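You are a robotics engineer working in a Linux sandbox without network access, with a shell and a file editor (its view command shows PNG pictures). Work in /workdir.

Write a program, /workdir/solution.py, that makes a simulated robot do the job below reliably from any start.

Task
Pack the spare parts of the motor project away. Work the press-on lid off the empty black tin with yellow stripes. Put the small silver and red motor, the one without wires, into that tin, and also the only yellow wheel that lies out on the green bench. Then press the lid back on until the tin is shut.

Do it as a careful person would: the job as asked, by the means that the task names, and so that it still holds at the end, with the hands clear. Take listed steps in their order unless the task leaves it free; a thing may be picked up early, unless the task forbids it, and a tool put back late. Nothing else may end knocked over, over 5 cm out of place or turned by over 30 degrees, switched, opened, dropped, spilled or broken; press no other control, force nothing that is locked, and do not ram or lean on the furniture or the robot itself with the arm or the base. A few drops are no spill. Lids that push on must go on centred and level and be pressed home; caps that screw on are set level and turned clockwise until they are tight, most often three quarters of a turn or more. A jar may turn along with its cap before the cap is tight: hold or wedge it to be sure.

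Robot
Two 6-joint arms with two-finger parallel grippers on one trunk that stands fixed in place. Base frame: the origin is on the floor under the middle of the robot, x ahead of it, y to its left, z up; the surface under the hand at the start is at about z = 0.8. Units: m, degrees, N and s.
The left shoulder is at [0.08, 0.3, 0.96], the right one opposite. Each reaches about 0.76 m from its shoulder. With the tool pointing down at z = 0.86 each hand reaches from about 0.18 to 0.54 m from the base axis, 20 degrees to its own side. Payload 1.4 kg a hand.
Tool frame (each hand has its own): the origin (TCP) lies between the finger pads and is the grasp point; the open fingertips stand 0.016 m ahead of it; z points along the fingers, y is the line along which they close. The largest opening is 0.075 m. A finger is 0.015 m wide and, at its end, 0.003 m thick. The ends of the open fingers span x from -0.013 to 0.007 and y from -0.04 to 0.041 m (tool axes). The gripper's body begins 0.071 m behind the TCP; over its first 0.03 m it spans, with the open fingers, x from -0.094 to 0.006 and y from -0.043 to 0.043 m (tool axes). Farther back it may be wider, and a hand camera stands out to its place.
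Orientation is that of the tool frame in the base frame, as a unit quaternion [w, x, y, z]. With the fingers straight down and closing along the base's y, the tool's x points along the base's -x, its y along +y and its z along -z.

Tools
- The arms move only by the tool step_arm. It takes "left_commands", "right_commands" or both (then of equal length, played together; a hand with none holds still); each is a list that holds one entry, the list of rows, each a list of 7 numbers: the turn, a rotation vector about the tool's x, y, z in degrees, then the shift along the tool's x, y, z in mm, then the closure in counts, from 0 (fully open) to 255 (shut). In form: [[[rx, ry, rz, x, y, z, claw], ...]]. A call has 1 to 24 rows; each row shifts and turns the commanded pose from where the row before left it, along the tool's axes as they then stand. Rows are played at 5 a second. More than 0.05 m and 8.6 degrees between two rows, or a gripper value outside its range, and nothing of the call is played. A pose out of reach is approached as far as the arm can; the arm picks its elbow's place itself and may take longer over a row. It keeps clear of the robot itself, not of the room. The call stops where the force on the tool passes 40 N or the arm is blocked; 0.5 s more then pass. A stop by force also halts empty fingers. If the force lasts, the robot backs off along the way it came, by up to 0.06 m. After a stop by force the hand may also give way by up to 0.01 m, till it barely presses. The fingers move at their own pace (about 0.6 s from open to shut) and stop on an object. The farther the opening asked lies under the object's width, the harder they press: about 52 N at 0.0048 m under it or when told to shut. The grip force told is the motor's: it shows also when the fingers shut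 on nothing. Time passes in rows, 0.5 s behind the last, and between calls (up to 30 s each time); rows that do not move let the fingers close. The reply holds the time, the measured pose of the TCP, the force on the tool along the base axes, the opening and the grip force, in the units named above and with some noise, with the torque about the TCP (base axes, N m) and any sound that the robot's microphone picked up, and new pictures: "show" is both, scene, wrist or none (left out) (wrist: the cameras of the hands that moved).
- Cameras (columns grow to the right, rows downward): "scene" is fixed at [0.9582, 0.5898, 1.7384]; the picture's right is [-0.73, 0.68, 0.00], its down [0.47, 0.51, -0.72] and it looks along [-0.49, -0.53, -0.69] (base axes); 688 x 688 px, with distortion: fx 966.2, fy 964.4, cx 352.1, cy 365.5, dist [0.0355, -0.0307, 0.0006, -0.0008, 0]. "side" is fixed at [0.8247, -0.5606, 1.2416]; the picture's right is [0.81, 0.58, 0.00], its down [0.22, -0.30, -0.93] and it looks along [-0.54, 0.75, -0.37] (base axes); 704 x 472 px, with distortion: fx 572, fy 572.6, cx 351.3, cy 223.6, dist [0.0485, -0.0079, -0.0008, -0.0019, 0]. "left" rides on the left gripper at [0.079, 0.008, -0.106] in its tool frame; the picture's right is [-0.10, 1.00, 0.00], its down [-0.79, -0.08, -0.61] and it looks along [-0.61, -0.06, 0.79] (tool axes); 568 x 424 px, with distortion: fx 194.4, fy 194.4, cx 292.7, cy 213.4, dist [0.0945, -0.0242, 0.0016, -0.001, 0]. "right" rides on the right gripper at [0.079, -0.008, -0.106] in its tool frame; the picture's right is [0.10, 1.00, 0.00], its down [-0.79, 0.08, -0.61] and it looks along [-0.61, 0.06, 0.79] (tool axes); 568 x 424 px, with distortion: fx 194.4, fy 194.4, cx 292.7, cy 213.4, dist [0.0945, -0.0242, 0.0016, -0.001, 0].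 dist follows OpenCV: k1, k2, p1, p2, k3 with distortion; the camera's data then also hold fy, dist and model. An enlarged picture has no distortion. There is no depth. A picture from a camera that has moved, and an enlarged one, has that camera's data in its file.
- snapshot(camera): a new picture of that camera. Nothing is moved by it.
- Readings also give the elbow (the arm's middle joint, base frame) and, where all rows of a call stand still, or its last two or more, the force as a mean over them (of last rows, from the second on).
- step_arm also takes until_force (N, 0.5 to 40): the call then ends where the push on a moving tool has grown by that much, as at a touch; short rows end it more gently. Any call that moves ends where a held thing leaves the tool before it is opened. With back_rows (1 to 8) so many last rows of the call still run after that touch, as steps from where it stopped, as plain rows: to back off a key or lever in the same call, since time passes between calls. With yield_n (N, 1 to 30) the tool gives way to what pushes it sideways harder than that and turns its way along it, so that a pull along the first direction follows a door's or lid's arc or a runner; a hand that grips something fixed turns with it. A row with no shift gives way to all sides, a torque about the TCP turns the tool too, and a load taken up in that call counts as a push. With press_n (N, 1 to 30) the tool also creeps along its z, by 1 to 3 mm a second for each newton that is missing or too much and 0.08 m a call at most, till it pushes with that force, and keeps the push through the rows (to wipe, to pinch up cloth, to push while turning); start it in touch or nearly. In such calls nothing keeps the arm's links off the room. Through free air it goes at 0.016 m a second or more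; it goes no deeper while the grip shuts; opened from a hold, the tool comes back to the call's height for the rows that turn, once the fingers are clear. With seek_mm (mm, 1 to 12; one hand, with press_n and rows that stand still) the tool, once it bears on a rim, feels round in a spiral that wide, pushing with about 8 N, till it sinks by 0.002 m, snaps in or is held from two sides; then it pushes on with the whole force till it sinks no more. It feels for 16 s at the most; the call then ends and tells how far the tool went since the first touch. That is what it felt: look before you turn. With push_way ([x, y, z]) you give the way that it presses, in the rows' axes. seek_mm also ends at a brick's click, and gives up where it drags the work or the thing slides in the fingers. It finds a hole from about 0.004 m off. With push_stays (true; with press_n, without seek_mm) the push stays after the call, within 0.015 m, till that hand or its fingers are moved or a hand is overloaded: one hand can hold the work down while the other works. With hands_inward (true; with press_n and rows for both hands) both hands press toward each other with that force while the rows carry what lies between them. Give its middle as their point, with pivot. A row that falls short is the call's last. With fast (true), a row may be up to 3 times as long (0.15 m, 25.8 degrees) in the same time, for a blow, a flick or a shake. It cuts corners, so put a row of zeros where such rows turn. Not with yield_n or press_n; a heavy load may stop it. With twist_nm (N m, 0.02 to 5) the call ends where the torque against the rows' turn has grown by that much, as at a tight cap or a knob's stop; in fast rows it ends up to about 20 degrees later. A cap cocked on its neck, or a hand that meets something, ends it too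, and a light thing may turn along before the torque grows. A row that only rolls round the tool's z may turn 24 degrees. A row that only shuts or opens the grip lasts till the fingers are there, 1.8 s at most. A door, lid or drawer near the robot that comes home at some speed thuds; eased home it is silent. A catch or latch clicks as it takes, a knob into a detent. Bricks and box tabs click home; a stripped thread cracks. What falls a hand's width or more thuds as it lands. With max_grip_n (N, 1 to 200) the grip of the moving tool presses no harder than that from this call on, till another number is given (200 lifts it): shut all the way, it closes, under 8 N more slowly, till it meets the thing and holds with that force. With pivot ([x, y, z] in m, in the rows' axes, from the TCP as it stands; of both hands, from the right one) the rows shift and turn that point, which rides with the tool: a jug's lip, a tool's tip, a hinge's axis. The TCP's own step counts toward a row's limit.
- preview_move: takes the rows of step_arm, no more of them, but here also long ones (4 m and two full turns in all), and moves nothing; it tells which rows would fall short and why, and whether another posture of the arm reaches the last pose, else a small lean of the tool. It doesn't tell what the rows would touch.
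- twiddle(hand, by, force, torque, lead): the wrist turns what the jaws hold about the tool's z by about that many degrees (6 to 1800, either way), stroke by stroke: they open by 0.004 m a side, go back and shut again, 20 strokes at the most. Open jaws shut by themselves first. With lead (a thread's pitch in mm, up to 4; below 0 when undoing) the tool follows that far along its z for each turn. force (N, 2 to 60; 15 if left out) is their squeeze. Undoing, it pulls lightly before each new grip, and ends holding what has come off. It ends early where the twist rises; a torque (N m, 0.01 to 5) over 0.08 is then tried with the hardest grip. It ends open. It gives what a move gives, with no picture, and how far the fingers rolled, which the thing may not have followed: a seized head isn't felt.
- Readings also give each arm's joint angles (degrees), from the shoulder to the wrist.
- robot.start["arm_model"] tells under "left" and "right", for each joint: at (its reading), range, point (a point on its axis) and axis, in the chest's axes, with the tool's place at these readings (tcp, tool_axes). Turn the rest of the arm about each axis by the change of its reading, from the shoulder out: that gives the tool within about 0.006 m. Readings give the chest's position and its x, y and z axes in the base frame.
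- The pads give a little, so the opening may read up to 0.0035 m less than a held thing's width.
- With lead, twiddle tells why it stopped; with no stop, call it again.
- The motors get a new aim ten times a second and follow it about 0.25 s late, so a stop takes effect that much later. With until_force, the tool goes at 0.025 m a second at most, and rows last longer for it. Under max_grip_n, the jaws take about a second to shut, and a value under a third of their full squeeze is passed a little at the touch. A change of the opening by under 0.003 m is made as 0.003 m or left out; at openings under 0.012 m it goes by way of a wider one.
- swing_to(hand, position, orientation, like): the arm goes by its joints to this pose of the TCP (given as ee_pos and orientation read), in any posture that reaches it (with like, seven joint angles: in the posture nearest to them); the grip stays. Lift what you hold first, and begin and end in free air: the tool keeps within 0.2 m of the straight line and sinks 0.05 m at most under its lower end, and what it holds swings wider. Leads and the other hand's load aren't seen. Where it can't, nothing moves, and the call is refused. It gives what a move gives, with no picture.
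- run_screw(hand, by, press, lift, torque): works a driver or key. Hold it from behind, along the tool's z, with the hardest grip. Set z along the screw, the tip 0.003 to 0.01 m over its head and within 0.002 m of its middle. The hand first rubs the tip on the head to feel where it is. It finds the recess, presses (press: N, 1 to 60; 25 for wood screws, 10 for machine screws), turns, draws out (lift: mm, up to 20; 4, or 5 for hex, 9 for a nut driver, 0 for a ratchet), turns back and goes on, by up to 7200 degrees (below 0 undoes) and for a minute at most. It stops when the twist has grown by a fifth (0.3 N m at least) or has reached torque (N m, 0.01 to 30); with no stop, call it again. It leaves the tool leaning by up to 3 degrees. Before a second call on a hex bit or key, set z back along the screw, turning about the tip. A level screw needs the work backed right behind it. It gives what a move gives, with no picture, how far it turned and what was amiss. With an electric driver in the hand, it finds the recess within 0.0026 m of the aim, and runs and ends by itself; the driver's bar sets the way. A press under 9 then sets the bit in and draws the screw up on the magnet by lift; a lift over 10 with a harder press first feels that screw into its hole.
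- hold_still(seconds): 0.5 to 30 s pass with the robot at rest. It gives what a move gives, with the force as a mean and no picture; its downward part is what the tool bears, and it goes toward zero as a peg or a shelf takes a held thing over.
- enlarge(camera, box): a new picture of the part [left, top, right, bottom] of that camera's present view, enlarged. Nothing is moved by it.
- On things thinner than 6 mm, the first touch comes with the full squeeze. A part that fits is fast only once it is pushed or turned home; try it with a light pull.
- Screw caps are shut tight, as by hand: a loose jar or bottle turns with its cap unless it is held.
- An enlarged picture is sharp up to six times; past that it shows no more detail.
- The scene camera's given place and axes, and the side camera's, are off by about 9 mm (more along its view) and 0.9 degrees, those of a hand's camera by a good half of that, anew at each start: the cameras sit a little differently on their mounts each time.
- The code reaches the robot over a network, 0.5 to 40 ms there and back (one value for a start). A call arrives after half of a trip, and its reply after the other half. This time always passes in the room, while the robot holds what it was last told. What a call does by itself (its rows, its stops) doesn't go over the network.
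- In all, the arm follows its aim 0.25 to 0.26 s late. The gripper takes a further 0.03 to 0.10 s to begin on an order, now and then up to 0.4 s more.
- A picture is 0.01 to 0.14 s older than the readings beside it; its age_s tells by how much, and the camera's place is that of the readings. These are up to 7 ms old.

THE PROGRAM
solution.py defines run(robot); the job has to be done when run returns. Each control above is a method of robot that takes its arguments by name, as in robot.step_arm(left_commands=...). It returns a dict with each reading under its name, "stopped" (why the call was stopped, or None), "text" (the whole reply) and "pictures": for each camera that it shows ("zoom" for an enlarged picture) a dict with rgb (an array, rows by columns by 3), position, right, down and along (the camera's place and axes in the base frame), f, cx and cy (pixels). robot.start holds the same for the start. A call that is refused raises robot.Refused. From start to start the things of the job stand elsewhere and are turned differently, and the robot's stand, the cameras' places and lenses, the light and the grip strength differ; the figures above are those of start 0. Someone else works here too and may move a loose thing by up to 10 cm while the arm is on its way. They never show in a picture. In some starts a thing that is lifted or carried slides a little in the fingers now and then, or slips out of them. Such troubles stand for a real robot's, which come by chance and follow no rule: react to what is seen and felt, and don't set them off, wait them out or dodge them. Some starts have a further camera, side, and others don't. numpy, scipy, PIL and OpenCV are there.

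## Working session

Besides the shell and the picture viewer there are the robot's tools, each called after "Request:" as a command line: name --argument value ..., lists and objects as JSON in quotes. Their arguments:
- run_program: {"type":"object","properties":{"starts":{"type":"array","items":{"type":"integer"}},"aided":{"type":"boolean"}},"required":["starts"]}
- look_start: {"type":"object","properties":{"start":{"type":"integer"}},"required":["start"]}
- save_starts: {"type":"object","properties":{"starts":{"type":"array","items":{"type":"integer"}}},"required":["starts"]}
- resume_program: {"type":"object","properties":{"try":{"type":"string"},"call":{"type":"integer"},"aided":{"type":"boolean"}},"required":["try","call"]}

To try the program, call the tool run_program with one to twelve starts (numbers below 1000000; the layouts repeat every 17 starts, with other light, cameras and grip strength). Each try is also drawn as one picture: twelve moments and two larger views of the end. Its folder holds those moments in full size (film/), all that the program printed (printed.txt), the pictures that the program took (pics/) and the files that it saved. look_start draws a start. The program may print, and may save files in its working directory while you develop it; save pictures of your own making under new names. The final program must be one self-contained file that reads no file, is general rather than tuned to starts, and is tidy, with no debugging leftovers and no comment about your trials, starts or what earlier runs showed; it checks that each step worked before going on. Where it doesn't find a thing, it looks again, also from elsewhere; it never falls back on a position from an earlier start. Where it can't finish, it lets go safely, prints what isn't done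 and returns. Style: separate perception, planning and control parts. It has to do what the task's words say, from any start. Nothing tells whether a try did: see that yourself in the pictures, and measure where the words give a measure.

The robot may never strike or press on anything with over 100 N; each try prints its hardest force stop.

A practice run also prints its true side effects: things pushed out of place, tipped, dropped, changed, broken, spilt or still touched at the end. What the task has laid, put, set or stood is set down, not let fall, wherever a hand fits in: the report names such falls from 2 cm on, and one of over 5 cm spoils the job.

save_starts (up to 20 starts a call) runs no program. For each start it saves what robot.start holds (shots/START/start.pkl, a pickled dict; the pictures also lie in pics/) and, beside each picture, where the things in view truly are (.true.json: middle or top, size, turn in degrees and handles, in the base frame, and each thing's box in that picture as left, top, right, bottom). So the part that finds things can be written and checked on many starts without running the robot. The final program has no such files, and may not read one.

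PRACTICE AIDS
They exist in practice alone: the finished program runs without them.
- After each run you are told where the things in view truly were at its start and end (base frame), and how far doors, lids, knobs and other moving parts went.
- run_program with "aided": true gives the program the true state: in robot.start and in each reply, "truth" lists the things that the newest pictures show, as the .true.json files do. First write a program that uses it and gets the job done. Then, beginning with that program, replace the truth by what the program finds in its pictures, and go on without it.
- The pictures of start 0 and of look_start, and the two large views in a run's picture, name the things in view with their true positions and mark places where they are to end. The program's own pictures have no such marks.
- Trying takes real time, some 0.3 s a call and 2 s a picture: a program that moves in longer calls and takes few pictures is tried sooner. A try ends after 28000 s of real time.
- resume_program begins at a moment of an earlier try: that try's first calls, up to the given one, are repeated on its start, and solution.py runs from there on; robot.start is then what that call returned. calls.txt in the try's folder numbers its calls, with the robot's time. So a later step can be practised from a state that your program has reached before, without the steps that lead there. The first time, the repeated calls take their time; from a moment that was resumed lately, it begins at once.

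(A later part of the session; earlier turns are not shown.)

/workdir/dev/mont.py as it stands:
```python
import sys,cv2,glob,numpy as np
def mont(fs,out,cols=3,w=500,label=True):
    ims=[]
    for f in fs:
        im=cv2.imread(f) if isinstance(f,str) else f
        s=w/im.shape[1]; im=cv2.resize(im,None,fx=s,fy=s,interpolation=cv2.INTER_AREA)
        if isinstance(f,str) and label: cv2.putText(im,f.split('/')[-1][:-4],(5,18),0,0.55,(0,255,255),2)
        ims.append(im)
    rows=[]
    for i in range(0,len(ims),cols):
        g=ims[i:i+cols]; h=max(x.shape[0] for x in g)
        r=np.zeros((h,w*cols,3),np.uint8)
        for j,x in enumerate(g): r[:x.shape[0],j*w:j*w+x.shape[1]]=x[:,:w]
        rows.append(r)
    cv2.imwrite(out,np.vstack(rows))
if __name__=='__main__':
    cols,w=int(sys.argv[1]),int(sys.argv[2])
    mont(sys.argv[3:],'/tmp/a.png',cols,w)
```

View /tmp/a.png

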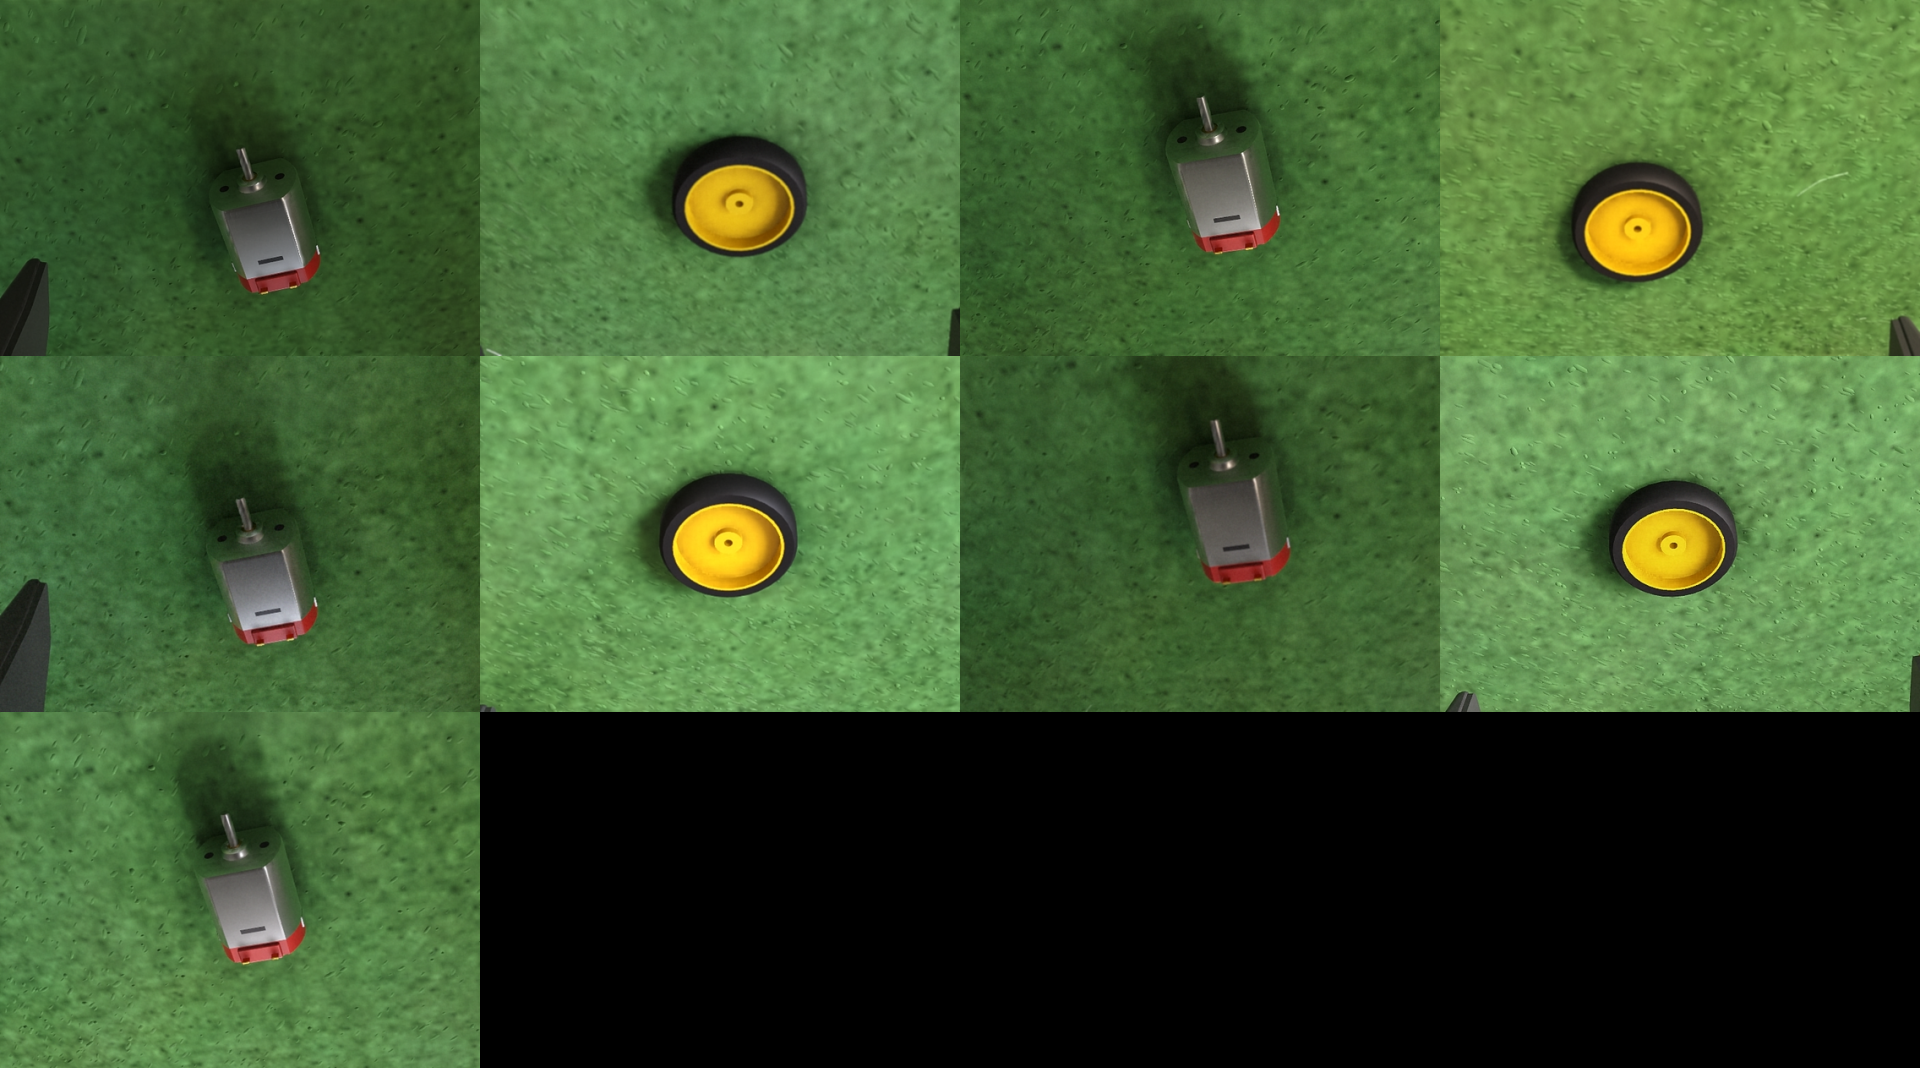

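```bash
cd /workdir; ls runs/023_start4/pics/*zoom.png | tr '\n' ' '; python3 dev/mont.py 4 480 $(ls runs/023_start4/pics/*zoom.png | tail -12); python3 - <<'E'
import json,glob
N={}
for f in glob.glob('shots/*/pics/000_*.true.json'):
    for t in json.load(open(f))['things']:
        if 'size' in t: N.setdefault(t['name'],[]).append((t['centre'],t['size']))
import numpy as np
for n,v in N.items():
    c=np.array([a for a,b in v]); 
    if c[:,0].min()<0.75 or 'wheel' in n: print(n,c.min(0),v[0][1])
E
```

```text
runs/023_start4/pics/001_zoom.png runs/023_start4/pics/003_zoom.png runs/023_start4/pics/006_zoom.png runs/023_start4/pics/010_zoom.png runs/023_start4/pics/012_zoom.png runs/023_start4/pics/023_zoom.png runs/023_start4/pics/027_zoom.png runs/023_start4/pics/038_zoom.png runs/023_start4/pics/057_zoom.png runs/023_start4/pics/068_zoom.png runs/023_start4/pics/082_zoom.png runs/023_start4/pics/093_zoom.png runs/023_start4/pics/112_zoom.png runs/023_start4/pics/123_zoom.png runs/023_start4/pics/127_zoom.png runs/023_start4/pics/130_zoom.png runs/023_start4/pics/133_zoom.png runs/023_start4/pics/139_zoom.png runs/023_start4/pics/142_zoom.png runs/023_start4/pics/146_zoom.png runs/023_start4/pics/151_zoom.png runs/023_start4/pics/155_zoom.png runs/023_start4/pics/164_zoom.png runs/023_start4/pics/167_zoom.png runs/023_start4/pics/178_zoom.png runs/023_start4/pics/182_zoom.png runs/023_start4/pics/192_zoom.png runs/023_start4/pics/196_zoom.png runs/023_start4/pics/203_zoom.png runs/023_start4/pics/207_zoom.png runs/023_start4/pics/210_zoom.png runs/023_start4/pics/220_zoom.png runs/023_start4/pics/228_zoom.png runs/023_start4/pics/239_zoom.png runs/023_start4/pics/243_zoom.png runs/023_start4/pics/249_zoom.png runs/023_start4/pics/252_zoom.png runs/023_start4/pics/263_zoom.png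 runs/023_start4/pics/266_zoom.png runs/023_start4/pics/277_zoom.png runs/023_start4/pics/280_zoom.png empty wax polish tin [ 0.338 -0.05   0.835] [0.072, 0.072, 0.071]
spare motor [ 0.415 -0.152  0.808] [0.016, 0.02, 0.029]
push-on toy wheel [0.281 0.12  0.803] [0.03, 0.029, 0.007]
lid [ 0.338 -0.05   0.873] [0.071, 0.071, 0.004]
wood offcut [ 0.515 -0.53   0.804] [0.026, 0.011, 0.01]
sawn pine block [ 0.6   -0.385  0.81 ] [0.09, 0.045, 0.02]
lolly stick [0.503 0.425 0.801] [0.114, 0.01, 0.002]
wired motor [ 0.575 -0.223  0.808] [0.016, 0.02, 0.029]
hot glue stick [0.579 0.365 0.803] [0.007, 0.007, 0.1]
white motor lead end [ 0.602 -0.229  0.801] [0.002, 0.002, 0.016]
blue motor lead end [ 0.642 -0.187  0.801] [0.002, 0.002, 0.016]
toy phone bottle [0.568 0.047 0.81 ] [0.021, 0.034, 0.096]
ringed propeller [ 0.669 -0.083  0.816] [0.046, 0.045, 0.006]
sanding block [ 0.56  -0.53   0.815] [0.11, 0.062, 0.03]
```

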